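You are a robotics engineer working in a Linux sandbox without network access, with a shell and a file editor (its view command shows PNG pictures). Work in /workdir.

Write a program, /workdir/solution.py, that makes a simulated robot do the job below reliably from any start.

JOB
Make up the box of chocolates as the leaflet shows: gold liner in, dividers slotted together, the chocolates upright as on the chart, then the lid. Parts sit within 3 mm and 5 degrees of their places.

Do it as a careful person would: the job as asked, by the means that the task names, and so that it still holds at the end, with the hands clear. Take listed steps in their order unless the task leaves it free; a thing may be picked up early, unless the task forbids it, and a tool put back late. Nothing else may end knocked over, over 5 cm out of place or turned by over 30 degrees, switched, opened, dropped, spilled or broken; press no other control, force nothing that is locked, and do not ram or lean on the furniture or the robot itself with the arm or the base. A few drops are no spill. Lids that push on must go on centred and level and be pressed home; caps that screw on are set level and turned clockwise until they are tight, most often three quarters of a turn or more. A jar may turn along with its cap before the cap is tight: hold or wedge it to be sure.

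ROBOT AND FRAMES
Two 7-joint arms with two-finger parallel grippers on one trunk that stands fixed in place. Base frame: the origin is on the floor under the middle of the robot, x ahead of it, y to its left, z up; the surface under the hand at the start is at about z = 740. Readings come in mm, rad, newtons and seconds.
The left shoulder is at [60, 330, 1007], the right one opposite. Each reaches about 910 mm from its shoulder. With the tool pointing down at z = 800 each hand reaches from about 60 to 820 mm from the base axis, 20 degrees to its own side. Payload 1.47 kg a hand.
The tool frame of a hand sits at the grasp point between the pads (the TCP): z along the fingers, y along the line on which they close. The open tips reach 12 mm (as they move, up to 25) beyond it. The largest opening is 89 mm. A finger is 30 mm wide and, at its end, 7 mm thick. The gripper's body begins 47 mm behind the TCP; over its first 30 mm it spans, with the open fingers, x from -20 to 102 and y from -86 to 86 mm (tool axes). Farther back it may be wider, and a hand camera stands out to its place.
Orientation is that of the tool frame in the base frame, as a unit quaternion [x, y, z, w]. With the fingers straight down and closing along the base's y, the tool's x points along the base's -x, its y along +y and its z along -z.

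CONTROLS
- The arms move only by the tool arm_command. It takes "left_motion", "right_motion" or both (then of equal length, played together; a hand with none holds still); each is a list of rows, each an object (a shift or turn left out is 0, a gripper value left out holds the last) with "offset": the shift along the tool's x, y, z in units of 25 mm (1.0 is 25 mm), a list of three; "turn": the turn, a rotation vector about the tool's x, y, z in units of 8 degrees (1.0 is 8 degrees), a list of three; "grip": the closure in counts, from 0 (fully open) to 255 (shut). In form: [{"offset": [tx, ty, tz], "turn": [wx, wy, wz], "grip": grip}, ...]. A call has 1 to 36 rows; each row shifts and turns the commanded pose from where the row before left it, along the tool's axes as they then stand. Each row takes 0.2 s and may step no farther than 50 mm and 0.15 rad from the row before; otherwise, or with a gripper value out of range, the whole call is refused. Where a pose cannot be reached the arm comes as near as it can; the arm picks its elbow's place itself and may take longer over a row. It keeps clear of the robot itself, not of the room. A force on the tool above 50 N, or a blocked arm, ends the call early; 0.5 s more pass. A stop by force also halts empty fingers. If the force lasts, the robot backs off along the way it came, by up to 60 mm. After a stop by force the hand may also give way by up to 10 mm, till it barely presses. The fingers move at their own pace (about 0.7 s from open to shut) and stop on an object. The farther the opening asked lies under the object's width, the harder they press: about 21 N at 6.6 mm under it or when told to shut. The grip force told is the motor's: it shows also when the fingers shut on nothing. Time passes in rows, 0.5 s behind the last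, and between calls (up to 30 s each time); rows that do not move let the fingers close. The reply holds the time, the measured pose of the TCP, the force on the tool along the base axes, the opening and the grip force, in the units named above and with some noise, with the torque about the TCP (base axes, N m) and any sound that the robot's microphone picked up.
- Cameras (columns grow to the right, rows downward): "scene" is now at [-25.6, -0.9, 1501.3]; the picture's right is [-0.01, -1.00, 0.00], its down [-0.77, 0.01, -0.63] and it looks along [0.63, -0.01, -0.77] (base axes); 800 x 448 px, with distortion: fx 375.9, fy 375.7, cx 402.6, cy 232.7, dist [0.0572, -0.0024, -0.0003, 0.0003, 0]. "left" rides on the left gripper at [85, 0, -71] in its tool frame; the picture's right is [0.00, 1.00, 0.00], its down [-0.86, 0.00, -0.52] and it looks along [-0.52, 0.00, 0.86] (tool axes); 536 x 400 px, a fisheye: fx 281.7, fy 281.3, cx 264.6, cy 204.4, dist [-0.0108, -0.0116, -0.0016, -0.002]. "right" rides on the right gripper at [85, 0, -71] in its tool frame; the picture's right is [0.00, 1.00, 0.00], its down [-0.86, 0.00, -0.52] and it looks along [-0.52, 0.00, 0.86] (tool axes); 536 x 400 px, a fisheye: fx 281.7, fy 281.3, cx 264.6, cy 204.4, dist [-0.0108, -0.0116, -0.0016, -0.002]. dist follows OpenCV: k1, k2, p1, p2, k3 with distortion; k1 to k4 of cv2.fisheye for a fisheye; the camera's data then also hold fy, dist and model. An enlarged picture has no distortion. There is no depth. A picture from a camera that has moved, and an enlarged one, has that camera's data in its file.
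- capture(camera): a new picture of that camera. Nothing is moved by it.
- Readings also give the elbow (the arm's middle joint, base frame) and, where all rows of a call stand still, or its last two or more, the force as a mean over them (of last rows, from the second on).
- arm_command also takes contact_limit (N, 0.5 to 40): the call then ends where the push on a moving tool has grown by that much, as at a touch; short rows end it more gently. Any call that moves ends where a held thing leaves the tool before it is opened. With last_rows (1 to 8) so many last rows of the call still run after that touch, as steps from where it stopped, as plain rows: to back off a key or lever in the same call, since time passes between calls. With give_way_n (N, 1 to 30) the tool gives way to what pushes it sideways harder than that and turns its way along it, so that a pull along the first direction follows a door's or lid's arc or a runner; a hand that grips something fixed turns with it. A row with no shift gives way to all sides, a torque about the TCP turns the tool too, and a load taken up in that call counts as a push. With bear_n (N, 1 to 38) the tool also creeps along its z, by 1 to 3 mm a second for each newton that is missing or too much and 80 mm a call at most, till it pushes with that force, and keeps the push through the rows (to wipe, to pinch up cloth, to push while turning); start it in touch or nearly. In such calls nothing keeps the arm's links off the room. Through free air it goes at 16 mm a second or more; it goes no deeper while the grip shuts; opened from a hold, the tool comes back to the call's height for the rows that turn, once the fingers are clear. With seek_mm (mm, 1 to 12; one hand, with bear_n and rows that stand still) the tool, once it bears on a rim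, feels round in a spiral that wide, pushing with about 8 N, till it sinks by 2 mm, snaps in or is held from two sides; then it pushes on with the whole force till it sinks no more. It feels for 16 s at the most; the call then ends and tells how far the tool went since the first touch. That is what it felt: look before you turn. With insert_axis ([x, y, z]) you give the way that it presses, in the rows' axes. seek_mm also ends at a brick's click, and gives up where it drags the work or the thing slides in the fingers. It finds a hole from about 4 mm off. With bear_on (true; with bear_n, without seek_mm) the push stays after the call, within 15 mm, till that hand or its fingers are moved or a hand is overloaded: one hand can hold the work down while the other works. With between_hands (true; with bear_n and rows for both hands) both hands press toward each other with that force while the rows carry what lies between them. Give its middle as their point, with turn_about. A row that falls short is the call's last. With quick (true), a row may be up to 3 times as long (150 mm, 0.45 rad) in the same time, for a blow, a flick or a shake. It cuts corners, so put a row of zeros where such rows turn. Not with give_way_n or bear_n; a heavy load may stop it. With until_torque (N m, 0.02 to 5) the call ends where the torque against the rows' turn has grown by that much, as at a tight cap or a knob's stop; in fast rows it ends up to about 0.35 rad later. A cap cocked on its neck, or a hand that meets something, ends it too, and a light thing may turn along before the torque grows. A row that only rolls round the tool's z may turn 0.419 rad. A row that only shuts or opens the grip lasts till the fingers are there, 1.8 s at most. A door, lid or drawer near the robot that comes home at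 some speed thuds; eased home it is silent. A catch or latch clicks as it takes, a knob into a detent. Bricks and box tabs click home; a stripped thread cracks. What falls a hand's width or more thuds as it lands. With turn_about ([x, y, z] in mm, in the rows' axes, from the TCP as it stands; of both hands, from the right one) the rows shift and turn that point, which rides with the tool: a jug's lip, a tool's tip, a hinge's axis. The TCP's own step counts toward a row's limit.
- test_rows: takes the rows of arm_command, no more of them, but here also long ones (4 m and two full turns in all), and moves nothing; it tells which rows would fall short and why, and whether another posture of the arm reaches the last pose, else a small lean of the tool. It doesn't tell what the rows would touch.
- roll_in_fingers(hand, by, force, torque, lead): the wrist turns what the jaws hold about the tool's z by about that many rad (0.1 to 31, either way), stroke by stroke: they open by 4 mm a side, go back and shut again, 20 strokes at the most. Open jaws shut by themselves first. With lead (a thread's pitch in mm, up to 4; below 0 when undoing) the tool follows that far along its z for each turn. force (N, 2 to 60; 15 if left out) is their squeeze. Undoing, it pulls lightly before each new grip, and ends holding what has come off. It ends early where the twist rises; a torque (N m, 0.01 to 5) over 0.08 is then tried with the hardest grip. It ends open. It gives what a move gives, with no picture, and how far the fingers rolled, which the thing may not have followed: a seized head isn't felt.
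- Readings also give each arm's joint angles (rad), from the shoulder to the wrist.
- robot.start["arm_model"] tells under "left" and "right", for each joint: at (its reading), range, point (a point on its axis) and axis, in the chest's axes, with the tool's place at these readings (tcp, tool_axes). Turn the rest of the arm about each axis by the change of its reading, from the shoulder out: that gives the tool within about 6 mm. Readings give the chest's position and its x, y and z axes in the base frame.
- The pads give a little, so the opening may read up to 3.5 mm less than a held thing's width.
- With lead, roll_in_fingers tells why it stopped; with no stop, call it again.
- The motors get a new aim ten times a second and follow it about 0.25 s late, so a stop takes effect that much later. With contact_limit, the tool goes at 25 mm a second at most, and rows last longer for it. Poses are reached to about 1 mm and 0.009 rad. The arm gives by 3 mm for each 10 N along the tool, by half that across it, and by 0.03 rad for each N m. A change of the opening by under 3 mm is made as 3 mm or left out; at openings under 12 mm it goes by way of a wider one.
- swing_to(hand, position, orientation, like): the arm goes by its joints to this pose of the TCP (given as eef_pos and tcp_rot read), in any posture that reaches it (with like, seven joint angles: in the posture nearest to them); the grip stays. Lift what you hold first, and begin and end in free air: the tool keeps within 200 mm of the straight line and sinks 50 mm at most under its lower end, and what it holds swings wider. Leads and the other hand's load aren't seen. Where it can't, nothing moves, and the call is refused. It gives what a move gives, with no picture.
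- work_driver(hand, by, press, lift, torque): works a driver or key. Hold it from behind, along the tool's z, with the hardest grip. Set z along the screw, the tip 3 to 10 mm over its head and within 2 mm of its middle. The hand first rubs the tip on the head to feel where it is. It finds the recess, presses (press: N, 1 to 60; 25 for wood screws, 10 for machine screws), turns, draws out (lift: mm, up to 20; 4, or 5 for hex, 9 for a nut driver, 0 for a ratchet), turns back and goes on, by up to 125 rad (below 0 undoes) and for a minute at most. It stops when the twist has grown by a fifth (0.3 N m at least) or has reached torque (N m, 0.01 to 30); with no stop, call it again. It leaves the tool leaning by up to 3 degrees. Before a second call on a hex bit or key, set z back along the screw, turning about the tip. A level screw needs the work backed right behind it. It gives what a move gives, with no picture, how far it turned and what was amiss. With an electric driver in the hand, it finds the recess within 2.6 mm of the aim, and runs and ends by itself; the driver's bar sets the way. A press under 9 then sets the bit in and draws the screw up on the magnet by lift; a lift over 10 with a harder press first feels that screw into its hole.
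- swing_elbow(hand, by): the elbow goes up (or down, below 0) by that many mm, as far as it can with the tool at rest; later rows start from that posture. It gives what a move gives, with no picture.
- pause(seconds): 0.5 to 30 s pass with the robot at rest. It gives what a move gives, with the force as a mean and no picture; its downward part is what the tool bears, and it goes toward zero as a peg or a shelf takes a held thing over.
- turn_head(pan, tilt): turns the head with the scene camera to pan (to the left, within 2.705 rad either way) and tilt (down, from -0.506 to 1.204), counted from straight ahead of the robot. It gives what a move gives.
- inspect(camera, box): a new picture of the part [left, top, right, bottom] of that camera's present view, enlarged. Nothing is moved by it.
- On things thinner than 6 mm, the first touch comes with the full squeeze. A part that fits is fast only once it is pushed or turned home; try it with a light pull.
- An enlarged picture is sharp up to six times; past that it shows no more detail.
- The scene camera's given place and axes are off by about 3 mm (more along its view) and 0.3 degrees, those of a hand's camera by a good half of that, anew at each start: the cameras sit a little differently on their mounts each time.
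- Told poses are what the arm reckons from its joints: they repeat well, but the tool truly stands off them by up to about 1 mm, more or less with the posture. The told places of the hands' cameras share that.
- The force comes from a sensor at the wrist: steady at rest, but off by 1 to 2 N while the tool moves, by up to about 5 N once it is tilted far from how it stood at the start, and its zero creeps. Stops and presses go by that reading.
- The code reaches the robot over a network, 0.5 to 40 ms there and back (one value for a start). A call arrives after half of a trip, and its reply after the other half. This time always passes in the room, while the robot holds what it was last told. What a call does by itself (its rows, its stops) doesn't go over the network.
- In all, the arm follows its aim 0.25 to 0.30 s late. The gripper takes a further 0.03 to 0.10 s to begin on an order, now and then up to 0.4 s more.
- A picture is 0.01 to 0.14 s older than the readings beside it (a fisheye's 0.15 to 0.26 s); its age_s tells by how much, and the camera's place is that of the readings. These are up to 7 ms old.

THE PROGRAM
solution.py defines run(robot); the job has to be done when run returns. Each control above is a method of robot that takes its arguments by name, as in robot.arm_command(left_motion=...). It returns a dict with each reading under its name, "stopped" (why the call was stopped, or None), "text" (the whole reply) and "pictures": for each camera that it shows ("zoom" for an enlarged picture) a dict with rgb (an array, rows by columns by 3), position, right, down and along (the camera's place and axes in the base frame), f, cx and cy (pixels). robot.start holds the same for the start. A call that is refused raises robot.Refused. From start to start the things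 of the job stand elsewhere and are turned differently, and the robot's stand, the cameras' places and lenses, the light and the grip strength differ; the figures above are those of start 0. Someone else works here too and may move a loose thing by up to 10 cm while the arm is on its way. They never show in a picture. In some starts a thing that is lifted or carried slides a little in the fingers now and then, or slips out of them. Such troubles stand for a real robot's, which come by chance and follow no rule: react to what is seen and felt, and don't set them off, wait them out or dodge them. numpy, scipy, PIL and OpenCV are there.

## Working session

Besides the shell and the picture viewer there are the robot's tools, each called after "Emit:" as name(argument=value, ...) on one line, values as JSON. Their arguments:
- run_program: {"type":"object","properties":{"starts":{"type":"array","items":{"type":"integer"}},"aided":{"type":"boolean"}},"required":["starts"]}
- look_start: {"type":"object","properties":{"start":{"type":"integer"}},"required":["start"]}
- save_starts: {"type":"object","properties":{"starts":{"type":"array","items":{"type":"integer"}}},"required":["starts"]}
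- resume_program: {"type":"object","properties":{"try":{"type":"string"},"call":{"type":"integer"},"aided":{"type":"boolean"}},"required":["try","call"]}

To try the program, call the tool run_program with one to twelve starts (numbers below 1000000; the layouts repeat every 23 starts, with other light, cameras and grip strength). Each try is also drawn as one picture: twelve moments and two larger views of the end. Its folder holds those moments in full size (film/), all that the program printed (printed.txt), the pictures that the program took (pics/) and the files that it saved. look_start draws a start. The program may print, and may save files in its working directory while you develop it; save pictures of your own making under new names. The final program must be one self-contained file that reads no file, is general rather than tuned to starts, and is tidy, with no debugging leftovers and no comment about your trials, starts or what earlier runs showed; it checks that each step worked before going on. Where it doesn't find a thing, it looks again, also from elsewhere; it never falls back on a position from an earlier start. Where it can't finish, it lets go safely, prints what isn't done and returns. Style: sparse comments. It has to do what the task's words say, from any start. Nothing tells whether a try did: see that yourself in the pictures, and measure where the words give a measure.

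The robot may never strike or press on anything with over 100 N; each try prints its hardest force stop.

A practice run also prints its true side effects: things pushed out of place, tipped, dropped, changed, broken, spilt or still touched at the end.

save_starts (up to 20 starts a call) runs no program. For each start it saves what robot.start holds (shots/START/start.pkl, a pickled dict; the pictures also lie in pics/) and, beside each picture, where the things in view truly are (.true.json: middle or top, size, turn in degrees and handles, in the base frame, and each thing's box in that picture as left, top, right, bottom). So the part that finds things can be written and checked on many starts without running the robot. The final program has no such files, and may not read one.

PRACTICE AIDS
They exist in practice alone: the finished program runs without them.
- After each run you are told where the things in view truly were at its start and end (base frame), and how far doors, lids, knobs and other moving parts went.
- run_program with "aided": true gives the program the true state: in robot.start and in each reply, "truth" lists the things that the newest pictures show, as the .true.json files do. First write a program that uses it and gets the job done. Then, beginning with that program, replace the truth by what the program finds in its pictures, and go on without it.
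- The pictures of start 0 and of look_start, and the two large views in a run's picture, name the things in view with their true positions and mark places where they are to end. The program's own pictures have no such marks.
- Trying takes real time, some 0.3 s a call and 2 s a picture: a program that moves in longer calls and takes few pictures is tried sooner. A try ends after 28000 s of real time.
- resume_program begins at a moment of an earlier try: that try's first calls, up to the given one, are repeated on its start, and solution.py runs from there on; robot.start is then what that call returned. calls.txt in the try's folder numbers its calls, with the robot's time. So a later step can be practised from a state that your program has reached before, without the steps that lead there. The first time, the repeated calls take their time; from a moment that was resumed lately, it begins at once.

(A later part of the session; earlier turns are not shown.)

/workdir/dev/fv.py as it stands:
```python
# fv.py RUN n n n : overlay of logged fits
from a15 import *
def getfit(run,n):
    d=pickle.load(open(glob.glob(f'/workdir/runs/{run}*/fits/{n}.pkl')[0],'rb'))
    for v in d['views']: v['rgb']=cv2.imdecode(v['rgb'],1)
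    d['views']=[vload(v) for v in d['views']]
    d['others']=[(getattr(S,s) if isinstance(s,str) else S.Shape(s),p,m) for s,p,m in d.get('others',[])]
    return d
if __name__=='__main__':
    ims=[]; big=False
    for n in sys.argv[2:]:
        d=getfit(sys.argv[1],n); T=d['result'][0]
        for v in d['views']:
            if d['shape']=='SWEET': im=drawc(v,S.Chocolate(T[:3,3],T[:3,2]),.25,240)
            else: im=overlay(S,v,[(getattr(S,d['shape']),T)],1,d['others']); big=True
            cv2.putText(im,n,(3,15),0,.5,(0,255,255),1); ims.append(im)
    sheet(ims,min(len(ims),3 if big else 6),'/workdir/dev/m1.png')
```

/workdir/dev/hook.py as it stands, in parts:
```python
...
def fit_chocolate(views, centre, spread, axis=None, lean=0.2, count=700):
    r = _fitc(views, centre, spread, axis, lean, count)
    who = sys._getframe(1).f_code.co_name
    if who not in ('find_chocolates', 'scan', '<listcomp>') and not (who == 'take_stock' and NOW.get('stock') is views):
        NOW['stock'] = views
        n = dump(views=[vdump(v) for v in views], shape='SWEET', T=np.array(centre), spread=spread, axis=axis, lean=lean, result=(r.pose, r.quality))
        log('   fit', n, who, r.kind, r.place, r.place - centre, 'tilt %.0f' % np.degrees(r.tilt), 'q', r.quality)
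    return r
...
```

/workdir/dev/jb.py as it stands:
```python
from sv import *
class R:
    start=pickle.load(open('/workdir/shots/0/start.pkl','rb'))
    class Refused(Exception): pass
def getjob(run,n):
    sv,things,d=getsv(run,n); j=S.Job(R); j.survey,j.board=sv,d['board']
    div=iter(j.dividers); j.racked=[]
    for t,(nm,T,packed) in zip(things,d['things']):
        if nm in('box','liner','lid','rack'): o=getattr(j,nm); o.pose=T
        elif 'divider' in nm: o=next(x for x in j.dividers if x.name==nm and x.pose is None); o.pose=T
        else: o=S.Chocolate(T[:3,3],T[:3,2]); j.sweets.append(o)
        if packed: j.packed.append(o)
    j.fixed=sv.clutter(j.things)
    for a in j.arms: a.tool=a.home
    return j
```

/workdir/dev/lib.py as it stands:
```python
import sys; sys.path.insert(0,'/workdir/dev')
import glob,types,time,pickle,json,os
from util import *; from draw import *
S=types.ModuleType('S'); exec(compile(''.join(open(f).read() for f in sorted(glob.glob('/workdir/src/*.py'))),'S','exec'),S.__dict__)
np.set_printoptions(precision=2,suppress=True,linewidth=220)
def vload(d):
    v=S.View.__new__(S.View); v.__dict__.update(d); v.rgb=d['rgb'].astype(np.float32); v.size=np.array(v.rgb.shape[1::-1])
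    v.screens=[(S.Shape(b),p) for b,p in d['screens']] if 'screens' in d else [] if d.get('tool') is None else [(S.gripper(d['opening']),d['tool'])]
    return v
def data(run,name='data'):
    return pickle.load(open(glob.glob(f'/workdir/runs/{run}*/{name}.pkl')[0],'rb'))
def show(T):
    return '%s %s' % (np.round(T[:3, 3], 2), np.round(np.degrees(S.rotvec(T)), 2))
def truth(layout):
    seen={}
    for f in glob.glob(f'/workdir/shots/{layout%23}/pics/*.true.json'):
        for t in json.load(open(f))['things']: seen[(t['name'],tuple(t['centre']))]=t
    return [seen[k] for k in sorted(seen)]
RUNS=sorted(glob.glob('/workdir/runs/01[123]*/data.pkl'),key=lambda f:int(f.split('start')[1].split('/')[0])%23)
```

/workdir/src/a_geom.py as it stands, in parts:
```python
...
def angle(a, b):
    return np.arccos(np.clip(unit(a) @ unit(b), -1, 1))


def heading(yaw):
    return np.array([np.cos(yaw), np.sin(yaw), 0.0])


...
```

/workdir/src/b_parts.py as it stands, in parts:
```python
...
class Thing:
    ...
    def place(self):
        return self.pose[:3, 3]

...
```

View /workdir/dev/m1.png

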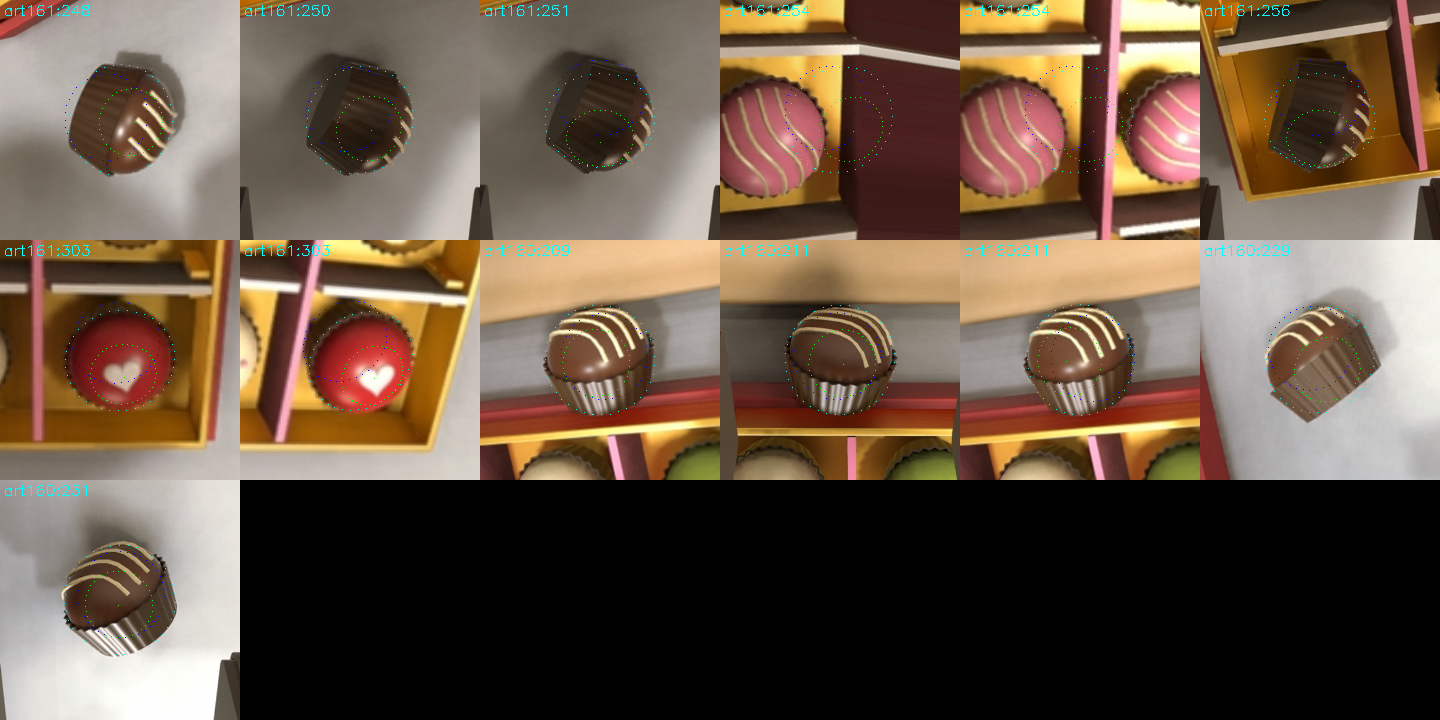

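```bash
cd /workdir; sed -n 566,600p runs/050_start161/log.txt | cut -c1-190; sed -n 780,858p runs/050_start161/log.txt | cut -c1-170 | grep -v "stock [0-9]* \(rasp\|white\|green\|gold\|straw\)"
```

```text
 1621   stock 10 white [-0.11  0.51 -0.  ] 0.49 5.8
 1621   stock 1 white [-0.3  -1.61 -0.01] 0.28 5.65
 1621   stock 9 green tea [ 1.4  -0.62 -0.  ] 0.17 5.23
 1621   stock 8 dark [-0.12 -0.41 -0.01] 0.06 4.7
 1621   stock 2 green tea [-0.02 -0.73 -0.  ] 0.46 4.65
 1621   stock 0 raspberry [-0.51  0.26 -0.01] 0.08 4.44
 1621   stock 11 raspberry [ 0.49 -0.13 -0.01] 0.24 4.26
 1621   stock 4 gold foil [ 0.22 -0.42  0.02] 0.6 3.84
 1621   stock 6 strawberry [0.98 0.86 0.01] 0.76 3.64
 1621   stock 5 strawberry [ 0.08  0.4  -0.01] 0.67 3.44
 1621   stock 7 gold foil [0.93 0.35 0.01] 0.41 2.81
 1621 pack_chocolate chocolate [332.3   65.96 750.5 ]
 1628    fit #248 locate dark [334.96  67.06 750.59] [2.65 1.1  0.09] tilt 39 q 4.2
 1628    fit #249 locate dark [334.63  66.02 750.49] [-0.32 -1.08 -0.01] tilt 0 q 3.6
 1631    fit #250 locate dark [332.5   66.17 750.47] [-2.13  0.15 -0.03] tilt 22 q 3.53
 1631    fit #251 locate dark [331.91  66.23 750.5 ] [-0.6   0.07  0.  ] tilt 0 q 2.83
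 1631    fit #252 locate dark [333.85  65.93 751.09] [ 1.93 -0.31  0.58] tilt 29 q 3.46
 1631    fit #253 locate dark [334.4   66.12 750.5 ] [ 0.59 -0.06  0.  ] tilt 0 q 2.68
 1641   picked left w 26.7 N 10.1 split [ 0.  -0.   0.   0.5] stretch 305 turn None
 1643    fit #254 see_base LINER [-0.02  0.75  0.23] [0.06 0.06 0.08] q 0.96
 1643    fit #255 see_load dark [393.46  64.53 794.18] [-0.1   0.08  4.38] tilt 3 q 2.71
 1650   release [-0.02  0.33 16.24] [  2.84  -0.1  -89.73]
 1652    fit #256 pack_chocolate dark [387.54  64.61 755.83] [-5.66  0.41 -0.  ] tilt 0 q 1.62
 1652   landed [-5.66  0.41 -0.  ] [-0.43 -0.05  0.  ] dark 1.62
 1652   TROUBLE a chocolate doesn't sit right in its cell
 1664    REACH left hand out of reach, approached as far as the arm can row 1 [-3.051, 0.726, 2.553, 2.45, -0.389, 1.349, 0.386]
 1664    elbow left [-118.   470.2 1200.8] [ -98.1  374.  1255. ] 1.2s 0.2 [-3.051, 0.726, 2.553, 2.45, -0.389, 1.349, 0.386]
 1664 look_round 0 box [434.24   1.09 739.7 ] [-0.06 -0.03 90.09] board [695.6  -19.47 740.06] [-0.    0.   -0.03]
 1664   TRUE ('dark choc', [477, -63, 756], -75.0, 0) ('dark choc', [390, 62, 759], 151.0, 90)
 1664 take_stock
 1675    fit #257 see_base LINER [ 0.   -0.72 -0.24] [-0.06  0.04 -0.08] q 0.97
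 1675    fit #258 take_stock raspberry [393.44 -61.47 755.7 ] [-0.6   0.25  0.01] tilt 1 q 3.88
 1675   stock 10 white [-0.05  0.47 -0.  ] 0.38 5.65
 1675   stock 1 white [-0.43 -1.68  0.01] 0.12 5.53
 1675   stock 9 green tea [ 1.21 -0.48 -0.01] 0.69 5.2
 2034 take_stock
 2040    REACH left hand out of reach, approached as far as the arm can row 1 [-3.035, 0.754, 2.538, 2.463, -0.408, 1.354, 0.401]
 2040    elbow left [-109.1  390.  1245.2] [-105.1  376.9 1250. ] 5.9s 0.1 [-3.035, 0.754, 2.538, 2.463, -0.408, 1.354, 0.401]
 2046    fit #296 see_base LINER [-0.02 -0.09 -0.32] [ 0.01 -0.03 -0.15] q 0.98
 2046    fit #297 take_stock raspberry [393.57 -61.22 755.63] [-0.52  0.24 -0.01] tilt 1 q 3.85
 2046   stock 8 dark [-0.21 -0.51  0.01] 0.36 4.83
 2046   stock None dark [399.24  57.28 759.29] 31.95 3.64
 2046 lift_out chocolate [399.24  57.28 759.29]
 2053    fit #298 see_base LINER [ 0.2   0.41 -0.11] [ 0.07  0.04 -0.  ] q 0.99
 2061    stop left stopped in row 6 (left hand): the force on the tool changed by as much as was asked; the commanded pose now li [395.2  64.4 795.2] F [-0.2 -0.9  0.2] w
 2062    stop left stopped in row 5 (left hand): the force on the tool changed by as much as was asked; the commanded pose now li [394.9  63.6 795.1] F [-0.1 -0.8 -0.1] w
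 2064    stop left stopped in row 5 (left hand): the force on the tool changed by as much as was asked; the commanded pose now li [395.2  64.  795. ] F [ 0.1 -1.3  0.8] w
 2067   lift out [ 4.56  6.57 36.67] 18.0 0.0
 2072    fit #299 see_base LINER [-0.08 -0.44  0.13] [-0.04 -0.02 -0.21] q 1.0
 2080    stop left stopped in row 10 (left hand): the force on the tool changed by as much as was asked; the commanded pose now l [396.1  64.4 791.4] F [ 0.2 -0.4 -0.2] w
 2081    stop left stopped in row 6 (left hand): the force on the tool changed by as much as was asked; the commanded pose now li [396.3  65.  789.9] F [ 0.  -0.6 -0.3] w
 2083    stop left stopped in row 5 (left hand): the force on the tool changed by as much as was asked; the commanded pose now li [396.5  64.9 788.9] F [-0.2 -0.3  0. ] w
 2085    stop left stopped in row 2 (left hand): the held thing left the tool; the commanded pose is now the measured one [397.3  63.9 791.5] F [-0.1 -0.5  0.2] w 18.0
 2087   lift out [-6.41  1.74 32.26] 17.7 0.1
 2092    fit #300 see_base LINER [ 0.23  0.31 -0.09] [0.04 0.01 0.31] q 0.96
 2099    stop left stopped in row 6 (left hand): the force on the tool changed by as much as was asked; the commanded pose now li [395.4  63.8 795.1] F [-0.2 -0.7  0. ] w
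 2100    stop left stopped in row 5 (left hand): the force on the tool changed by as much as was asked; the commanded pose now li [395.3  63.7 794.7] F [ 0.1 -1.2  1. ] w
 2102    stop left stopped in row 5 (left hand): the force on the tool changed by as much as was asked; the commanded pose now li [395.3  63.7 794.3] F [ 0.1 -1.2  0.8] w
 2106   lift out [ 3.55  7.07 36.21] 17.7 0.1
 2111    fit #301 see_base LINER [ 0.12  0.15 -0.17] [ 0.01 -0.02 -0.05] q 0.96
 2118    trim True 6s [0.11 0.28 0.36] [ 2.83 -0.01 -1.48]
 2120    stop left stopped in row 10 (left hand): the force on the tool changed by as much as was asked; the commanded pose now l [394.8  64.4 790.8] F [ 0.3 -0.5  0.2] w
 2122    stop left stopped in row 5 (left hand): the force on the tool changed by as much as was asked; the commanded pose now li [395.5  64.9 789.4] F [ 0.5 -0.3  0.7] w
 2124    stop left stopped in row 6 (left hand): the force on the tool changed by as much as was asked; the commanded pose now li [395.1  64.9 788.7] F [ 0.  -0.3  0.8] w
 2126    stop left stopped in row 5 (left hand): the held thing left the tool; the commanded pose is now the measured one [394.5  65.4 801.5] F [-0.2 -0.2 -0.5] w 18.9
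 2126   lift out [ 5.6  -3.49 32.84] 18.9 0.1
 2126   TROUBLE a chocolate doesn't come out of its cell
 2139    REACH left hand out of reach, approached as far as the arm can row 1 [-3.061, 0.733, 2.559, 2.461, -0.391, 1.342, 0.389]
 2139    elbow left [-120.   453.8 1209. ] [-101.  372. 1254.] 1.1s 0.32 [-3.061, 0.733, 2.559, 2.461, -0.391, 1.342, 0.389]
 2139 look_round 0 box [435.21   1.44 739.28] [-0.09 -0.08 89.5 ] board [695.6  -19.47 740.06] [-0.    0.   -0.03]
 2139   TRUE ('dark choc', [395, 61, 758], -142.0, 130) ('dark choc', [477, -63, 756], -75.0, 0)
 2139 take_stock
 2150    fit #302 see_base LINER [-0.07 -0.42  0.19] [ 0.04  0.03 -0.  ] q 1.0
 2150    fit #303 take_stock raspberry [393.33 -60.94 755.73] [-0.83  0.15  0.02] tilt 1 q 3.93
 2150   stock 8 dark [-0.2  -0.44  0.02] 0.22 4.8
 2150   stock 3 dark [-1.21 -2.12  0.01] 0.37 3.46
 2150 take_stock
 2157    fit #304 see_base LINER [0.05 0.12 0.05] [ 0.02 -0.05 -0.02] q 0.99
 2157    fit #305 take_stock raspberry [393.3  -60.92 755.73] [-0.73  0.12  0.  ] tilt 0 q 3.84
 2157   stock 8 dark [-0.18 -0.37  0.02] 0.21 4.8
 2157   stock 3 dark [ 0.25 -2.32 -0.01] 0.29 3.39
 2157 fit_lid
 2165    REACH left hand out of reach, approached as far as the arm can row 1 [-3.053, 0.726, 2.552, 2.45, -0.387, 1.349, 0.384]
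 2165    elbow left [-118.   462.2 1205.9] [ -99.  374. 1255.] 1.2s 1.06 [-3.053, 0.726, 2.552, 2.45, -0.387, 1.349, 0.384]
```

```bash
cd /workdir/dev; cat t8.py; echo ------; cat t9.py; echo -----; cat a15.py; ls; du -sh ../runs; df -h /workdir | tail -1
```

```text
from jb import *
import time
from numpy import pi
j=getjob('040_start133',1)
S.Arm.can_go=lambda s,*g: (s.rows(g,42.,34), True)[1]
j.park=lambda a: None
d=j.dividers[0]
for d in (j.dividers[0], j.dividers[2]):
  for nm,roll in (('flat',pi/2),('flat2',-pi/2),('over',pi),('lean',2.6),('lean up',0.6)):
    for yaw in (0,1.5):
        d.pose=S.pose([380,-200,741 if 'flat' in nm else 749],yaw*S.Z)@S.pose(turn=roll*S.X)@S.pose(-9*S.Z)
        j.racked=[]
        t=time.time(); g=j.choose(d); a=g.arm
        a.tool=g.tool; a.opening=17.7 if 'flat' in nm else 2.0; a.grip=lambda w:None
        j.close_on(a,d,g); t1=time.time()
        tool,gr=j.meeting(a,j.other(a))
        print(d.name,nm,yaw,a.side,'cost %.1f'%g.cost,'x %.0f'%S.inv(a.hold)[0,3],'askew',g.askew,'->', None if gr is None else (a.split(tool).round(2).tolist(), 'x %.0f'%gr.tool[0,3], j.other(a).split(tool@a.hold@gr.tool)[3:].round(2).tolist()),'%.1f %.1f s'%(t1-t,time.time()-t1))
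        a.load=None; a.tool=a.home
------
from fv import *
import time
np.set_printoptions(precision=1,suppress=True)
for n in (252,253):
    V=getfit('050_start153',n)['views']; eye=np.mean([v.place for v in V],0); print(n,[v.place for v in V])
    for nm,c in (('gold top',[548,53,782]),('dark',[526,63,764]),('gold',[567,63,764]),('straw',[568.6,-20.8,764.1]),('straw2',[568.3,20.5,764.1]),('green',[609.3,-20.5,764.1])):
        c=np.array(c,float); t=time.time()
        a=S.fit_chocolate(V,c,[3,3,.05 if 'top' not in nm else 2],S.Z,.01); b=S.fit_chocolate(V,c,[3,3,1.5]); e=S.fit_chocolate(V,c+[5,4,3],[4,4,4],count=80); f=S.fit_chocolate(V,c+[0,0,14],[2,2,3])
        print('  ',nm,*['| %s %s t%.0f q%.1f'%(s.kind and s.kind[:4],s.place-c,np.degrees(s.tilt),s.quality) for s in (a,b,e,f)],'%.1fs'%(time.time()-t))
-----
from lib import *
def drawc(v,c,px=.2,n=220,centre=None):
    centre=c.place if centre is None else centre
    w=S.unit(centre-v.place); e1=S.unit(np.cross(v.T[:3,1],w)); e2=np.cross(w,e1); g=(np.arange(n)-(n-1)/2)*px
    im=v.sample(v.project(centre+g[None,:,None]*e1+g[:,None,None]*e2)).clip(0,255).astype(np.uint8).copy(); D=np.linalg.norm(centre-v.place)
    u=S.unit(np.cross(c.pose[:3,2],[.31,.57,.76])); t=np.linspace(0,6.28,40)[:,None]; o=np.cos(t)*u+np.sin(t)*np.cross(c.pose[:3,2],u)
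    for (r,z),col in zip([(11.5,-10.5),(13.7,1.1),(8,8.6),(0,10.3)],[(0,0,255),(0,255,255),(0,255,0),(0,255,0)]):
        p=c.place+r*o+z*c.pose[:3,2]-v.place; q=np.c_[p@e1,p@e2]/(p@w)[:,None]*D/px+(n-1)/2
        for x,y in q.round().astype(int):
            if 0<=x<n and 0<=y<n: im[y,x]=col
    return im
a1.py
a10.py
a11.py
a12.py
a13.py
a14.py
a15.py
a16.py
a17.py
a18.py
a19.py
a2.py
a20.py
a21.py
a22.py
a23.py
a24.py
a25.py
a26.py
a27.py
a3.py
a30.py
a4.py
a5.py
a6.py
a7.py
a8.py
a9.py
b1.py
b2.pkl
b2.py
b2.txt
b3.py
base.py
base2.py
draw.py
e.py
e1.py
e10.py
e11.py
e12.py
e2.py
e20.py
e21.py
e22.py
e23.py
e24.py
e25.py
e26.py
e3.py
e30.py
e4.py
e5.py
e6.py
e7.py
e8.py
e9.py
ed.py
f2.py
f3.py
f4.py
f5.py
fv.py
hook.py
jb.py
kin.py
lg.sh
lib.py
m1.png
m2.png
m3.png
mont.py
old_sweet.txt
ov0.png
ov1.png
ov2.png
ov3.png
p1.py
p2.py
p3.py
q1.py
q2.py
q3.py
q4.py
r0.py
r1.py
r2.py
reg.py
s1.py
s2.py
s3.py
s4.py
sh.sh
sm.sh
sol_040.py
st.py
strips.pkl
sv.py
t.py
t1.py
t2.py
t3.py
t4.py
t5.py
t6.py
t7.py
t8.py
t9.py
tt.py
tt2.py
util.py
24G	../runs
/dev/vda        252G   26G   56G  32% /
```

```bash
cd /workdir; for r in runs/050_start{157,160,161}; do echo $r; grep -n "TRUE.*dark\|locate dark\|DROP.*dark\|pack_chocolate dark\|set_aside\|lift_out" $r/log.txt | cut -c1-135 | awk -F: '{print $2}' | sed 's/  */ /g' | head -70; done
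```

```text
runs/050_start157
 684 set_aside
 779 set_aside
 834 set_aside
 919 lift_out chocolate [449.72 11.35 755.69]
 950 set_aside
 1041 fit #173 locate dark [626.51 395.98 761.57] [ 1.24 -1.01 2.94] tilt 6 q 4.25
 1044 fit #174 locate dark [627.41 397.55 761.37] [ 0.9 1.57 -0.2 ] tilt 5 q 3.95
 1044 fit #175 locate dark [626.15 396.97 759.41] [-1.25 -0.58 -1.96] tilt 7 q 3.97
 1048 fit #176 locate dark [626.33 396.76 758.88] [ 0.18 -0.21 -0.53] tilt 39 q 3.84
 1048 fit #177 locate dark [625.97 396.97 759.56] [-0.36 0.21 0.68] tilt 6 q 3.88
 1052 fit #178 locate dark [625.33 397.05 759.1 ] [-0.64 0.07 -0.46] tilt 4 q 4.07
 1052 fit #179 locate dark [625.97 397.16 759.27] [0.64 0.12 0.17] tilt 4 q 3.92
 1061 set_aside
 1072 fit #180 locate dark [463.19 192.36 750.27] [-0.01 -0.26 -0.23] tilt 35 q 4.99
 1072 fit #181 locate dark [463.02 192.79 750.5 ] [-0.18 0.52 -0. ] tilt 1 q 4.77
 1075 fit #182 locate dark [463.42 192.46 751.04] [ 0.4 -0.33 0.54] tilt 7 q 4.94
 1075 fit #183 locate dark [462.41 192.88 750.48] [-0.7 0.34 -0.02] tilt 1 q 4.94
 1075 fit #184 locate dark [463.31 192.33 750.78] [ 0.9 -0.55 0.3 ] tilt 9 q 4.89
 1075 fit #185 locate dark [462.97 192.92 750.51] [-0.32 0.47 0.01] tilt 0 q 4.69
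 1085 DROP chocolate dark at row 1 of 8 pack_chocolate
 1098 TRUE ('dark choc', [462, 193, 750], 43.0, 0) ('dark choc', [764, 398, 758], -115.0, 0)
 1120 fit #188 locate dark [462.89 192.39 750.68] [ 2.2 -0.26 0.02] tilt 16 q 5.01
 1120 fit #189 locate dark [462.64 193.07 750.5 ] [-0.24 0.6 -0. ] tilt 0 q 4.65
 1124 fit #190 locate dark [462.7 192.53 750.94] [ 0.06 -0.53 0.44] tilt 7 q 4.98
 1124 fit #191 locate dark [461.61 192.88 750.52] [-0.83 0.29 0.02] tilt 0 q 4.95
 1124 fit #192 locate dark [462.72 192.39 750.9 ] [ 1.11 -0.5 0.38] tilt 10 q 4.95
 1124 fit #193 locate dark [462.56 193.05 750.52] [-0.15 0.49 0.02] tilt 0 q 4.61
 1146 fit #196 pack_chocolate dark [410.63 57.19 756.66] [-0.98 0.36 -0. ] tilt 1 q 4.02
 1150 fit #197 locate dark [764.41 397.29 761.3 ] [-0.01 -0.94 2.67] tilt 12 q 3.93
 1154 fit #198 locate dark [764.83 397.58 759.81] [ 0.42 0.29 -1.49] tilt 8 q 3.57
 1154 fit #199 locate dark [764.91 397.66 759.83] [0.08 0.08 0.02] tilt 8 q 3.62
 1163 set_aside
 1174 fit #200 locate dark [517.3 143.58 750.72] [-0.23 -0.08 0.22] tilt 11 q 5.0
 1174 fit #201 locate dark [516.85 144.36 750.51] [-0.44 0.68 0.01] tilt 0 q 4.77
 1177 fit #202 locate dark [517.82 143.95 750.42] [ 0.97 -0.4 -0.08] tilt 29 q 5.03
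 1177 fit #203 locate dark [516.37 144.2 750.5 ] [-1.5 0.26 0. ] tilt 0 q 5.11
 1177 fit #204 locate dark [517.26 143.79 750.71] [ 0.89 -0.41 0.21] tilt 11 q 5.0
 1177 fit #205 locate dark [516.64 144.28 750.5 ] [-0.6 0.39 -0. ] tilt 0 q 4.84
 1186 DROP chocolate dark at row 9 of 11 pack_chocolate
 1201 TRUE ('dark choc', [493, -79, 759], -180.0, 90) ('dark choc', [411, 57, 756], 20.0, 0)
 1212 lift_out chocolate [492.82 -78.66 756.23]
 1248 set_aside
 1300 fit #213 locate dark [ 493.91 -132.23 750.18] [-1.55 1.99 0.3 ] tilt 17 q 4.5
 1300 fit #214 locate dark [ 494.19 -132.28 750.51] [ 0.13 -0.02 0.01] tilt 1 q 4.07
 1304 fit #215 locate dark [ 492.2 -131.99 750.98] [-1.99 0.28 0.48] tilt 90 q 5.28
 1304 fit #216 locate dark [ 492.61 -131.86 751.37] [0.4 0.13 0.38] tilt 91 q 4.96
 1312 fit #217 locate dark [ 496.56 -132.53 751.3 ] [ 3.96 -0.67 -0.06] tilt 31 q 4.01
 1312 fit #218 locate dark [ 496.35 -132.37 750.51] [-0.39 0.23 0.01] tilt 1 q 3.88
 1312 fit #219 locate dark [ 495.27 -132.54 752.34] [-1.09 -0.17 1.83] tilt 16 q 4.01
 1312 fit #220 locate dark [ 495.44 -132.49 750.51] [ 1.01 -0.07 0.01] tilt 0 q 3.49
 1321 fit #221 locate dark [ 493.59 -132.57 750.36] [-1.85 -0.08 -0.14] tilt 33 q 4.61
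 1321 fit #222 locate dark [ 492.92 -132.46 750.52] [-0.77 0.1 0.02] tilt 1 q 3.65
 1321 fit #223 locate dark [ 492.18 -131.9 750.62] [-0.73 0.57 0.1 ] tilt 91 q 4.22
 1329 fit #224 locate dark [ 496.75 -132.43 750.37] [ 4.56 -0.53 -0.24] tilt 32 q 3.96
 1329 fit #225 locate dark [ 496.39 -132.19 750.51] [-0.33 0.23 0.01] tilt 1 q 3.77
 1329 fit #226 locate dark [ 495.39 -132.56 752.19] [-1. -0.37 1.69] tilt 16 q 3.86
 1329 fit #227 locate dark [ 495.84 -132.43 750.49] [ 1.22 0.02 -0.01] tilt 0 q 3.4
 1353 fit #230 pack_chocolate dark [488.87 -70.95 755.95] [-4.79 -0.43 0.03] tilt 0 q 0.21
 1363 TRUE ('dark choc', [411, 56, 756], 19.0, 0) ('dark choc', [487, -70, 758], 5.0, 130)
 1374 lift_out chocolate [487.35 -71.12 760.03]
 1393 set_aside
 1411 fit #236 locate dark [ 488.14 -131.62 751.18] [0.4 0.85 0.68] tilt 24 q 5.33
 1411 fit #237 locate dark [ 487.64 -130.88 750.49] [-0.38 0.45 -0.01] tilt 0 q 4.48
 1422 fit #240 locate dark [ 488.9 -133.52 752.32] [ 1.63 -0.06 -0.47] tilt 16 q 4.98
 1422 fit #241 locate dark [ 489. -133.49 750.5 ] [-0.09 -0. -0. ] tilt 0 q 5.06
 1430 set_aside
 1450 fit #243 locate dark [ 501.03 -134.7 751.12] [13.24 -3.15 0.62] tilt 23 q 3.09
 1450 fit #244 locate dark [ 501. -136.03 750.51] [-0.11 -1.04 0.01] tilt 0 q 4.78
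 1457 fit #245 locate dark [ 501.26 -136.8 750.96] [ 0.26 -0.77 0.44] tilt 8 q 5.02
 1457 fit #246 locate dark [ 500.81 -136.69 750.5 ] [-0.18 0.18 0. ] tilt 0 q 4.75
runs/050_start160
 570 set_aside
 697 set_aside
 913 set_aside
 964 lift_out chocolate [395.36 -77.13 756.94]
 1044 set_aside
 1109 set_aside
 1161 fit #186 locate dark [585.25 391.72 761.04] [-0.35 -2.05 2.36] tilt 7 q 4.02
 1165 fit #187 locate dark [586.67 392.13 759.35] [ 1.42 0.4 -1.69] tilt 45 q 3.62
 1165 fit #188 locate dark [585.42 392.19 759.59] [-1.25 0.06 0.24] tilt 5 q 3.76
 1169 fit #189 locate dark [585.47 393.04 758.93] [ 0.05 0.85 -0.66] tilt 5 q 3.74
 1169 fit #190 locate dark [585.1 392.53 758.98] [-0.37 -0.5 0.06] tilt 5 q 3.74
 1178 set_aside
 1189 fit #191 locate dark [445.09 202.91 750.95] [-0.72 -0.88 0.45] tilt 16 q 4.81
 1189 fit #192 locate dark [444.73 203.74 750.5 ] [-0.33 0.63 0. ] tilt 0 q 4.53
 1192 fit #193 locate dark [445.75 203.29 751.07] [ 1.02 -0.45 0.57] tilt 9 q 4.81
 1192 fit #194 locate dark [445.46 203.37 750.5 ] [ 0.05 -0.01 -0. ] tilt 0 q 4.49
 1192 fit #195 locate dark [445.08 203.3 750.22] [-0.38 -0.07 -0.28] tilt 9 q 4.68
 1192 fit #196 locate dark [444.78 203.8 750.5 ] [-0.32 0.62 0. ] tilt 0 q 4.54
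 1217 fit #199 pack_chocolate dark [391.13 17.96 755.62] [-0.44 1.24 0.01] tilt 0 q 3.7
 1221 fit #200 locate dark [670.01 375.06 758.91] [-0.64 -0.33 0.14] tilt 10 q 3.55
 1221 fit #201 locate dark [669.32 375.78 758.44] [-0.59 0.53 0.01] tilt 0 q 3.43
 1224 fit #202 locate dark [669.75 375.2 758.42] [ 0.43 -0.58 -0.02] tilt 3 q 3.79
 1224 fit #203 locate dark [669.89 375.4 758.43] [0.14 0.2 0.01] tilt 0 q 3.7
 1224 fit #204 locate dark [669.92 375.23 758.48] [ 0.03 -0.17 0.04] tilt 5 q 3.6
 1224 fit #205 locate dark [669.51 375.58 758.44] [-0.4 0.33 0.01] tilt 1 q 3.48
 1234 DROP chocolate dark at row 16 of 21 pack_chocolate
 1251 TRUE ('dark choc', [393, 17, 756], 28.0, 0) ('dark choc', [514, -43, 754], -107.0, 72)
 1299 fit #209 locate dark [513.15 -43.46 756.01] [0.1 0.06 2.03] tilt 16 q 3.78
 1303 fit #210 locate dark [513.48 -43.51 756.25] [ 0.33 -0.05 0.24] tilt 19 q 3.92
 1303 fit #211 locate dark [513.19 -43.39 756.04] [-0.29 0.12 -0.21] tilt 12 q 3.7
 1312 set_aside
 1324 fit #212 locate dark [562.9 -39.5 758.13] [ 2.44 2.53 -0.37] tilt 32 q 2.98
 1324 fit #213 locate dark [563. -39.38 758.51] [-0.03 0.21 0.01] tilt 1 q 2.62
 1327 fit #214 locate dark [560.72 -41.51 759.13] [-2.27 -2.13 0.62] tilt 21 q 3.61
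 1327 fit #215 locate dark [560.17 -42.19 758.5 ] [-0.21 -0.47 0.01] tilt 0 q 2.87
 1327 fit #216 locate dark [562.05 -40.73 760.06] [1.89 1.46 1.56] tilt 20 q 2.59
 1327 fit #218 locate dark [562.96 -40.15 758.51] [ 0.75 -0.52 0.02] tilt 0 q 2.06
 1351 fit #221 pack_chocolate dark [ 472.56 -110.17 756.25] [-3.71 0.08 0.02] tilt 1 q 3.52
 1361 TRUE ('dark choc', [393, 17, 756], 28.0, 0) ('dark choc', [478, -107, 759], -61.0, 90)
 1373 lift_out chocolate [ 476.63 -107.58 756.72]
 1429 set_aside
 1448 fit #229 locate dark [ 471.33 -174.3 750.16] [-5.21 -0.45 -0.34] tilt 30 q 3.43
 1448 fit #230 locate dark [ 471.22 -174.28 750.5 ] [-0.18 0.15 -0. ] tilt 0 q 2.74
 1451 fit #231 locate dark [ 468.1 -176.81 751.06] [-3.13 -2.53 0.57] tilt 26 q 4.46
 1451 fit #232 locate dark [ 466.86 -176.89 750.5 ] [-0.87 -0.06 -0. ] tilt 0 q 4.09
 1451 fit #233 locate dark [ 469.49 -176.42 752.82] [2.63 0.47 2.32] tilt 19 q 3.56
 1451 fit #234 locate dark [ 469.73 -175.21 750.51] [0.82 0.33 0.01] tilt 0 q 2.53
 1470 fit #237 pack_chocolate dark [ 470.03 -111.64 756.66] [-5.55 -1.61 0. ] tilt 1 q 3.55
 1482 TRUE ('dark choc', [475, -110, 759], -59.0, 90) ('dark choc', [392, 17, 756], 28.0, 0)
 1492 lift_out chocolate [ 472.8 -112.69 756.81]
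 1561 set_aside
 1580 fit #245 locate dark [ 467.97 -173.01 750.26] [-2.35 1.18 -0.24] tilt 30 q 3.78
 1580 fit #246 locate dark [ 468.35 -172.81 750.5 ] [0.33 0.3 0. ] tilt 0 q 2.92
 1584 fit #247 locate dark [ 465.28 -175.3 751.7 ] [-3.07 -2.49 1.2 ] tilt 22 q 4.51
 1584 fit #248 locate dark [ 463.38 -175.38 750.5 ] [-1.11 -0.06 0. ] tilt 0 q 4.05
 1584 fit #249 locate dark [ 465.88 -175.02 752.68] [2.5 0.36 2.18] tilt 22 q 3.58
 1584 fit #250 locate dark [ 466.15 -173.81 750.5 ] [0.77 0.36 0. ] tilt 0 q 2.54
 1609 fit #253 pack_chocolate dark [ 471.16 -111.26 756.83] [-4.56 -1.15 0. ] tilt 0 q 3.67
 1619 TRUE ('dark choc', [476, -109, 759], -69.0, 90) ('dark choc', [392, 17, 756], 28.0, 0)
 1630 lift_out chocolate [ 474.85 -111.14 760.04]
 1653 set_aside
 1728 fit #261 locate dark [ 475.43 -174.4 752.4 ] [-0.31 0.23 -0.74] tilt 15 q 3.98
 1728 fit #262 locate dark [ 474.73 -174.72 750.5 ] [ 0.13 -0.37 -0. ] tilt 1 q 4.0
 1732 fit #263 locate dark [ 473.62 -174.62 751.09] [-1.11 0.1 0.59] tilt 25 q 4.24
 1732 fit #264 locate dark [ 473.27 -175.2 750.49] [ 0.02 -0.58 -0.01] tilt 1 q 3.99
 1732 fit #265 locate dark [ 473.8 -174.62 750.32] [ 0.54 0.58 -0.16] tilt 24 q 3.93
 1732 fit #266 locate dark [ 474.17 -174.81 750.5 ] [ 0.29 -0.19 0. ] tilt 0 q 3.74
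 1751 fit #269 pack_chocolate dark [ 471.16 -109.56 756.68] [-4.54 0.59 -0. ] tilt 1 q 2.99
 1762 TRUE ('dark choc', [475, -107, 759], -41.0, 90) ('dark choc', [392, 17, 756], 28.0, 0)
 1779 lift_out chocolate [ 474.04 -109.28 759.16]
runs/050_start161
 714 set_aside
 820 set_aside
 895 set_aside
 956 set_aside
 1051 set_aside
 1100 set_aside
 1140 fit #175 locate dark [611.01 376.31 759.11] [2.86 2.01 0.98] tilt 11 q 3.6
 1140 fit #176 locate dark [610.45 377.07 758.45] [-0.45 0.49 0.01] tilt 1 q 3.55
 1143 fit #177 locate dark [609.33 376.68 758.29] [-1.12 -0.39 -0.16] tilt 5 q 3.87
 1143 fit #178 locate dark [610.2 377.08 758.45] [0.78 0.4 0.01] tilt 0 q 3.67
 1143 fit #179 locate dark [610.31 376.91 758.83] [ 0.11 -0.17 0.38] tilt 2 q 3.6
 1143 fit #180 locate dark [610.42 377.05 758.44] [ 0.17 -0.02 -0. ] tilt 0 q 3.53
 1155 DROP chocolate dark at row 15 of 16 pack_chocolate
 1171 TRUE ('dark choc', [397, 56, 759], -179.0, 90) ('dark choc', [750, 384, 758], -42.0, 0)
 1182 lift_out chocolate [397.79 59.09 758.72]
 1253 set_aside
 1273 fit #189 locate dark [326.25 66.13 750.31] [-5.4 5.84 -0.19] tilt 19 q 4.36
 1273 fit #190 locate dark [325.98 66.39 750.5 ] [-0.29 0.35 0. ] tilt 1 q 4.53
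 1277 fit #191 locate dark [324.19 66.62 750.93] [-1.79 0.23 0.43] tilt 28 q 5.01
 1277 fit #192 locate dark [323.26 67.12 750.5 ] [-0.74 0.31 -0. ] tilt 1 q 4.13
 1277 fit #193 locate dark [324.98 66.28 751.48] [ 1.72 -0.84 0.98] tilt 35 q 4.56
 1277 fit #194 locate dark [325.56 65.95 750.51] [ 0.7 -0.8 0.01] tilt 1 q 3.81
 1295 fit #197 pack_chocolate dark [391.92 65.52 756.43] [-1.57 0.84 -0. ] tilt 0 q 3.11
 1328 fit #207 locate dark [750.15 385.96 758.48] [1.77 2.47 0.35] tilt 18 q 3.34
 1328 fit #208 locate dark [750.11 386.68 758.43] [-0.04 0.7 0. ] tilt 0 q 3.42
 1331 fit #209 locate dark [750.32 385.81 759.26] [ 0.22 -0.87 0.83] tilt 1 q 3.43
 1331 fit #210 locate dark [749.78 385.71 758.44] [-0.03 -0.1 0.01] tilt 0 q 3.37
 1331 fit #211 locate dark [750.28 386.02 759.39] [0.5 0.31 0.95] tilt 2 q 3.37
 1331 fit #212 locate dark [750.07 386.43 758.43] [-0.05 0.03 -0. ] tilt 0 q 3.2
 1340 DROP chocolate dark at row 16 of 23 pack_chocolate
 1357 TRUE ('dark choc', [395, 62, 759], -129.0, 90) ('dark choc', [538, 35, 758], -69.0, 0)
 1369 lift_out chocolate [394.57 63.96 759.4 ]
 1407 set_aside
 1428 fit #219 locate dark [538.58 35.76 757.35] [ 2.28 1.46 -0.7 ] tilt 12 q 3.43
 1432 fit #220 locate dark [539.2 35.5 758.94] [ 0.62 -0.26 1.59] tilt 6 q 3.47
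 1432 fit #221 locate dark [538.91 35.36 758.4 ] [-0.28 -0.14 -0.53] tilt 7 q 3.44
 1441 set_aside
 1450 fit #222 locate dark [559.6 34.53 758.96] [-0.75 -0.88 0.41] tilt 10 q 3.63
 1450 fit #223 locate dark [559.72 34.68 758.56] [ 0.1 -0.02 0.02] tilt 1 q 3.41
 1453 fit #224 locate dark [560.08 35.13 758.55] [ 0.36 0.45 -0.01] tilt 8 q 3.29
 1453 fit #225 locate dark [559.52 35.82 758.54] [-0.56 0.68 0. ] tilt 0 q 3.17
 1453 fit #226 locate dark [559.92 35.26 758.05] [ 0.4 -0.56 -0.5 ] tilt 8 q 3.33
 1453 fit #227 locate dark [559.88 35.49 758.54] [-0.03 0.44 -0. ] tilt 0 q 3.17
 1473 fit #230 pack_chocolate dark [477.13 -60.66 756.29] [-0.49 0.51 0. ] tilt 0 q 3.51
 1476 fit #231 locate dark [391.11 129.36 751.67] [-1.31 3.87 1.17] tilt 23 q 4.73
 1476 fit #232 locate dark [392.18 130.64 750.5 ] [0.68 0.91 0. ] tilt 0 q 4.27
 1481 fit #233 locate dark [389.75 130.2 750.76] [-2.43 -0.44 0.26] tilt 30 q 4.28
 1481 fit #234 locate dark [388.7 130.6 750.5] [-0.91 0.33 0. ] tilt 1 q 3.77
 1481 fit #235 locate dark [390.57 129.6 751.83] [ 1.87 -1.01 1.33] tilt 18 q 4.26
 1481 fit #236 locate dark [391.45 129.75 750.5 ] [ 0.44 -0.27 0. ] tilt 0 q 3.38
 1505 fit #239 pack_chocolate dark [390. 68.18 755.54] [-3.31 3.78 -0.01] tilt 1 q 1.78
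 1517 TRUE ('dark choc', [477, -62, 756], -75.0, 0) ('dark choc', [390, 64, 759], 114.0, 90)
 1529 lift_out chocolate [391.57 65.78 758.27]
 1608 set_aside
 1628 fit #248 locate dark [334.96 67.06 750.59] [2.65 1.1 0.09] tilt 39 q 4.2
 1628 fit #249 locate dark [334.63 66.02 750.49] [-0.32 -1.08 -0.01] tilt 0 q 3.6
 1631 fit #250 locate dark [332.5 66.17 750.47] [-2.13 0.15 -0.03] tilt 22 q 3.53
 1631 fit #251 locate dark [331.91 66.23 750.5 ] [-0.6 0.07 0. ] tilt 0 q 2.83
 1631 fit #252 locate dark [333.85 65.93 751.09] [ 1.93 -0.31 0.58] tilt 29 q 3.46
 1631 fit #253 locate dark [334.4 66.12 750.5 ] [ 0.59 -0.06 0. ] tilt 0 q 2.68
 1652 fit #256 pack_chocolate dark [387.54 64.61 755.83] [-5.66 0.41 -0. ] tilt 0 q 1.62
 1664 TRUE ('dark choc', [477, -63, 756], -75.0, 0) ('dark choc', [390, 62, 759], 151.0, 90)
 1675 lift_out chocolate [390.79 64.55 758.04]
 1731 set_aside
 1750 fit #264 locate dark [335.03 67.97 749.82] [ 2.7 1.72 -0.68] tilt 38 q 4.22
 1750 fit #265 locate dark [334.85 66.53 750.49] [-0.23 -1.14 -0.01] tilt 0 q 3.58
 1754 fit #266 locate dark [332.67 66.39 750.38] [-2.18 -0.14 -0.11] tilt 25 q 3.55
 1754 fit #267 locate dark [331.98 66.35 750.49] [-0.76 -0.03 -0.01] tilt 0 q 2.82
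 1754 fit #268 locate dark [334.19 66.25 751.41] [ 2.21 -0.1 0.92] tilt 29 q 3.52
 1754 fit #269 locate dark [334.69 66.49 750.5 ] [ 0.56 -0.16 -0. ] tilt 0 q 2.72
```

```bash
cd /workdir/dev; cat > dk.py <<'E'
from fv import *
import time
SIDE={'161':[189,191,193,231,233,235,248,250,252],'160':[209,210,211,212,214,216,229,231,233,261,263,265],'157':[213,215,216,217,219,221,224,226]}
UP={'157':[180,182,184,188,190,192,197,198,200,202,204,173,174,176],'160':[186,187,191,193,195,200,202,204],'161':[175,177,179,207,209,211,219,220,222,224,226]}
def load(D): return [(f'{r}:{n}',getfit('050_start'+r,n)) for r,ns in D.items() for n in ns]
if __name__=='__main__':
  for nm,D in (('side',SIDE),('up',UP)):
    print(nm)
    for k,d in load(D):
        V,c=d['views'],d['result'][0][:3,3]
        a=S.fit_chocolate(V,c,[2,2,1],S.Z,.08)
        b=max([S.fit_chocolate(V,c+[0,0,2],[2,2,2],S.heading(y),.2,count=300) for y in np.arange(8)*np.pi/4],key=lambda s:s.quality)
        print(k,len(V),'orig t%.0f q%.2f | up t%.0f q%.2f | side t%.0f q%.2f dz %.1f'%(np.degrees(S.angle(d['result'][0][:3,2],S.Z)),d['result'][1],np.degrees(a.tilt),a.quality,np.degrees(b.tilt),b.quality,b.place[2]-c[2]))
E
time python3 dk.py
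```

```text
side
161:189 1 orig t19 q4.36 | up t15 q5.17 | side t26 q5.01 dz 1.4
161:191 1 orig t28 q5.01 | up t18 q4.96 | side t85 q5.05 dz 0.6
161:193 2 orig t35 q4.56 | up t18 q4.58 | side t92 q4.72 dz 2.4
161:231 1 orig t23 q4.73 | up t15 q4.80 | side t92 q4.75 dz 0.6
161:233 1 orig t30 q4.28 | up t13 q4.21 | side t91 q4.63 dz 2.0
161:235 2 orig t18 q4.26 | up t11 q4.21 | side t90 q4.62 dz 1.3
161:248 1 orig t39 q4.20 | up t11 q4.02 | side t90 q4.44 dz -0.6
161:250 1 orig t22 q3.53 | up t17 q3.43 | side t89 q3.98 dz 2.1
161:252 2 orig t29 q3.46 | up t13 q3.31 | side t90 q4.09 dz 2.4
160:209 1 orig t16 q3.78 | up t8 q3.77 | side t38 q3.74 dz 1.7
160:210 1 orig t19 q3.92 | up t7 q3.81 | side t27 q3.84 dz 0.1
160:211 2 orig t12 q3.70 | up t7 q3.66 | side t72 q3.53 dz 0.8
160:212 1 orig t32 q2.98 | up t13 q3.04 | side t88 q3.27 dz 1.2
160:214 1 orig t21 q3.61 | up t15 q3.58 | side t87 q3.38 dz 1.9
160:216 2 orig t20 q2.59 | up t8 q2.68 | side t87 q3.14 dz 2.0
160:229 1 orig t30 q3.43 | up t14 q3.44 | side t91 q4.35 dz 4.8
160:231 1 orig t26 q4.46 | up t5 q4.28 | side t86 q4.39 dz 2.1
160:233 2 orig t19 q3.56 | up t9 q3.60 | side t89 q4.25 dz 1.8
160:261 1 orig t15 q3.98 | up t7 q3.98 | side t134 q3.87 dz -0.5
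160:263 1 orig t25 q4.24 | up t9 q4.17 | side t87 q4.22 dz 1.9
160:265 2 orig t24 q3.93 | up t9 q3.88 | side t87 q3.95 dz 0.8
157:213 1 orig t17 q4.50 | up t11 q4.54 | side t91 q4.70 dz 1.3
157:215 1 orig t90 q5.28 | up t16 q4.50 | side t92 q5.25 dz 0.4
157:216 2 orig t91 q4.96 | up t13 q4.32 | side t92 q4.85 dz 0.5
157:217 1 orig t31 q4.01 | up t3 q3.87 | side t93 q4.30 dz -0.2
157:219 3 orig t16 q4.01 | up t10 q4.00 | side t92 q4.49 dz 1.4
157:221 1 orig t33 q4.61 | up t19 q4.58 | side t90 q5.22 dz 2.1
157:224 1 orig t32 q3.96 | up t3 q3.84 | side t92 q4.26 dz -0.0
157:226 5 orig t16 q3.86 | up t7 q3.86 | side t92 q4.49 dz 1.7
up
157:180 1 orig t35 q4.99 | up t8 q4.91 | side t30 q4.81 dz 0.9
157:182 1 orig t7 q4.94 | up t6 q5.01 | side t47 q4.76 dz 2.9
157:184 2 orig t9 q4.89 | up t9 q4.86 | side t16 q4.57 dz 0.1
157:188 1 orig t16 q5.01 | up t8 q4.99 | side t8 q4.88 dz 3.6
157:190 1 orig t7 q4.98 | up t6 q5.00 | side t46 q4.77 dz 1.4
157:192 2 orig t10 q4.95 | up t7 q4.92 | side t45 q4.53 dz 0.9
157:197 1 orig t12 q3.93 | up t6 q3.81 | side t22 q3.56 dz 1.5
157:198 1 orig t8 q3.57 | up t5 q3.60 | side t45 q3.32 dz 1.2
157:200 1 orig t11 q5.00 | up t8 q4.93 | side t39 q4.65 dz 1.5
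157:202 1 orig t29 q5.03 | up t6 q5.11 | side t43 q4.90 dz 1.5
157:204 2 orig t11 q5.00 | up t9 q4.97 | side t37 q4.57 dz -0.1
157:173 1 orig t6 q4.25 | up t5 q4.14 | side t9 q3.92 dz 2.6
157:174 1 orig t5 q3.95 | up t4 q3.97 | side t45 q3.67 dz -0.3
157:176 1 orig t39 q3.84 | up t4 q3.93 | side t47 q3.78 dz 2.3
160:186 1 orig t7 q4.02 | up t7 q3.91 | side t42 q3.56 dz -0.6
160:187 1 orig t45 q3.62 | up t5 q3.72 | side t50 q3.56 dz 0.6
160:191 1 orig t16 q4.81 | up t5 q4.73 | side t37 q4.60 dz -0.3
160:193 1 orig t9 q4.81 | up t5 q4.77 | side t44 q4.60 dz 0.6
160:195 2 orig t9 q4.68 | up t6 q4.68 | side t46 q4.37 dz 0.9
160:200 1 orig t10 q3.55 | up t5 q3.57 | side t44 q3.18 dz 0.3
160:202 1 orig t3 q3.79 | up t4 q3.78 | side t44 q3.59 dz 0.1
160:204 2 orig t5 q3.60 | up t6 q3.62 | side t13 q3.43 dz 0.3
161:175 1 orig t11 q3.60 | up t5 q3.62 | side t53 q3.34 dz 1.5
161:177 1 orig t5 q3.87 | up t4 q3.89 | side t43 q3.60 dz 1.5
161:179 2 orig t2 q3.60 | up t2 q3.62 | side t44 q3.42 dz 1.6
161:207 1 orig t18 q3.34 | up t1 q3.51 | side t10 q3.46 dz 3.8
161:209 1 orig t1 q3.43 | up t0 q3.47 | side t46 q3.27 dz 2.3
161:211 2 orig t2 q3.37 | up t1 q3.40 | side t51 q2.93 dz 1.5
161:219 1 orig t12 q3.43 | up t4 q3.59 | side t46 q3.46 dz 0.6
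161:220 1 orig t6 q3.47 | up t6 q3.42 | side t49 q3.08 dz 1.0
161:222 1 orig t10 q3.63 | up t5 q3.62 | side t42 q3.33 dz 1.4
161:224 1 orig t8 q3.29 | up t4 q3.27 | side t41 q2.96 dz -0.1
161:226 2 orig t8 q3.33 | up t5 q3.33 | side t45 q2.93 dz 1.0
real	0m35.851s
user	0m34.904s
sys	0m0.722s
```

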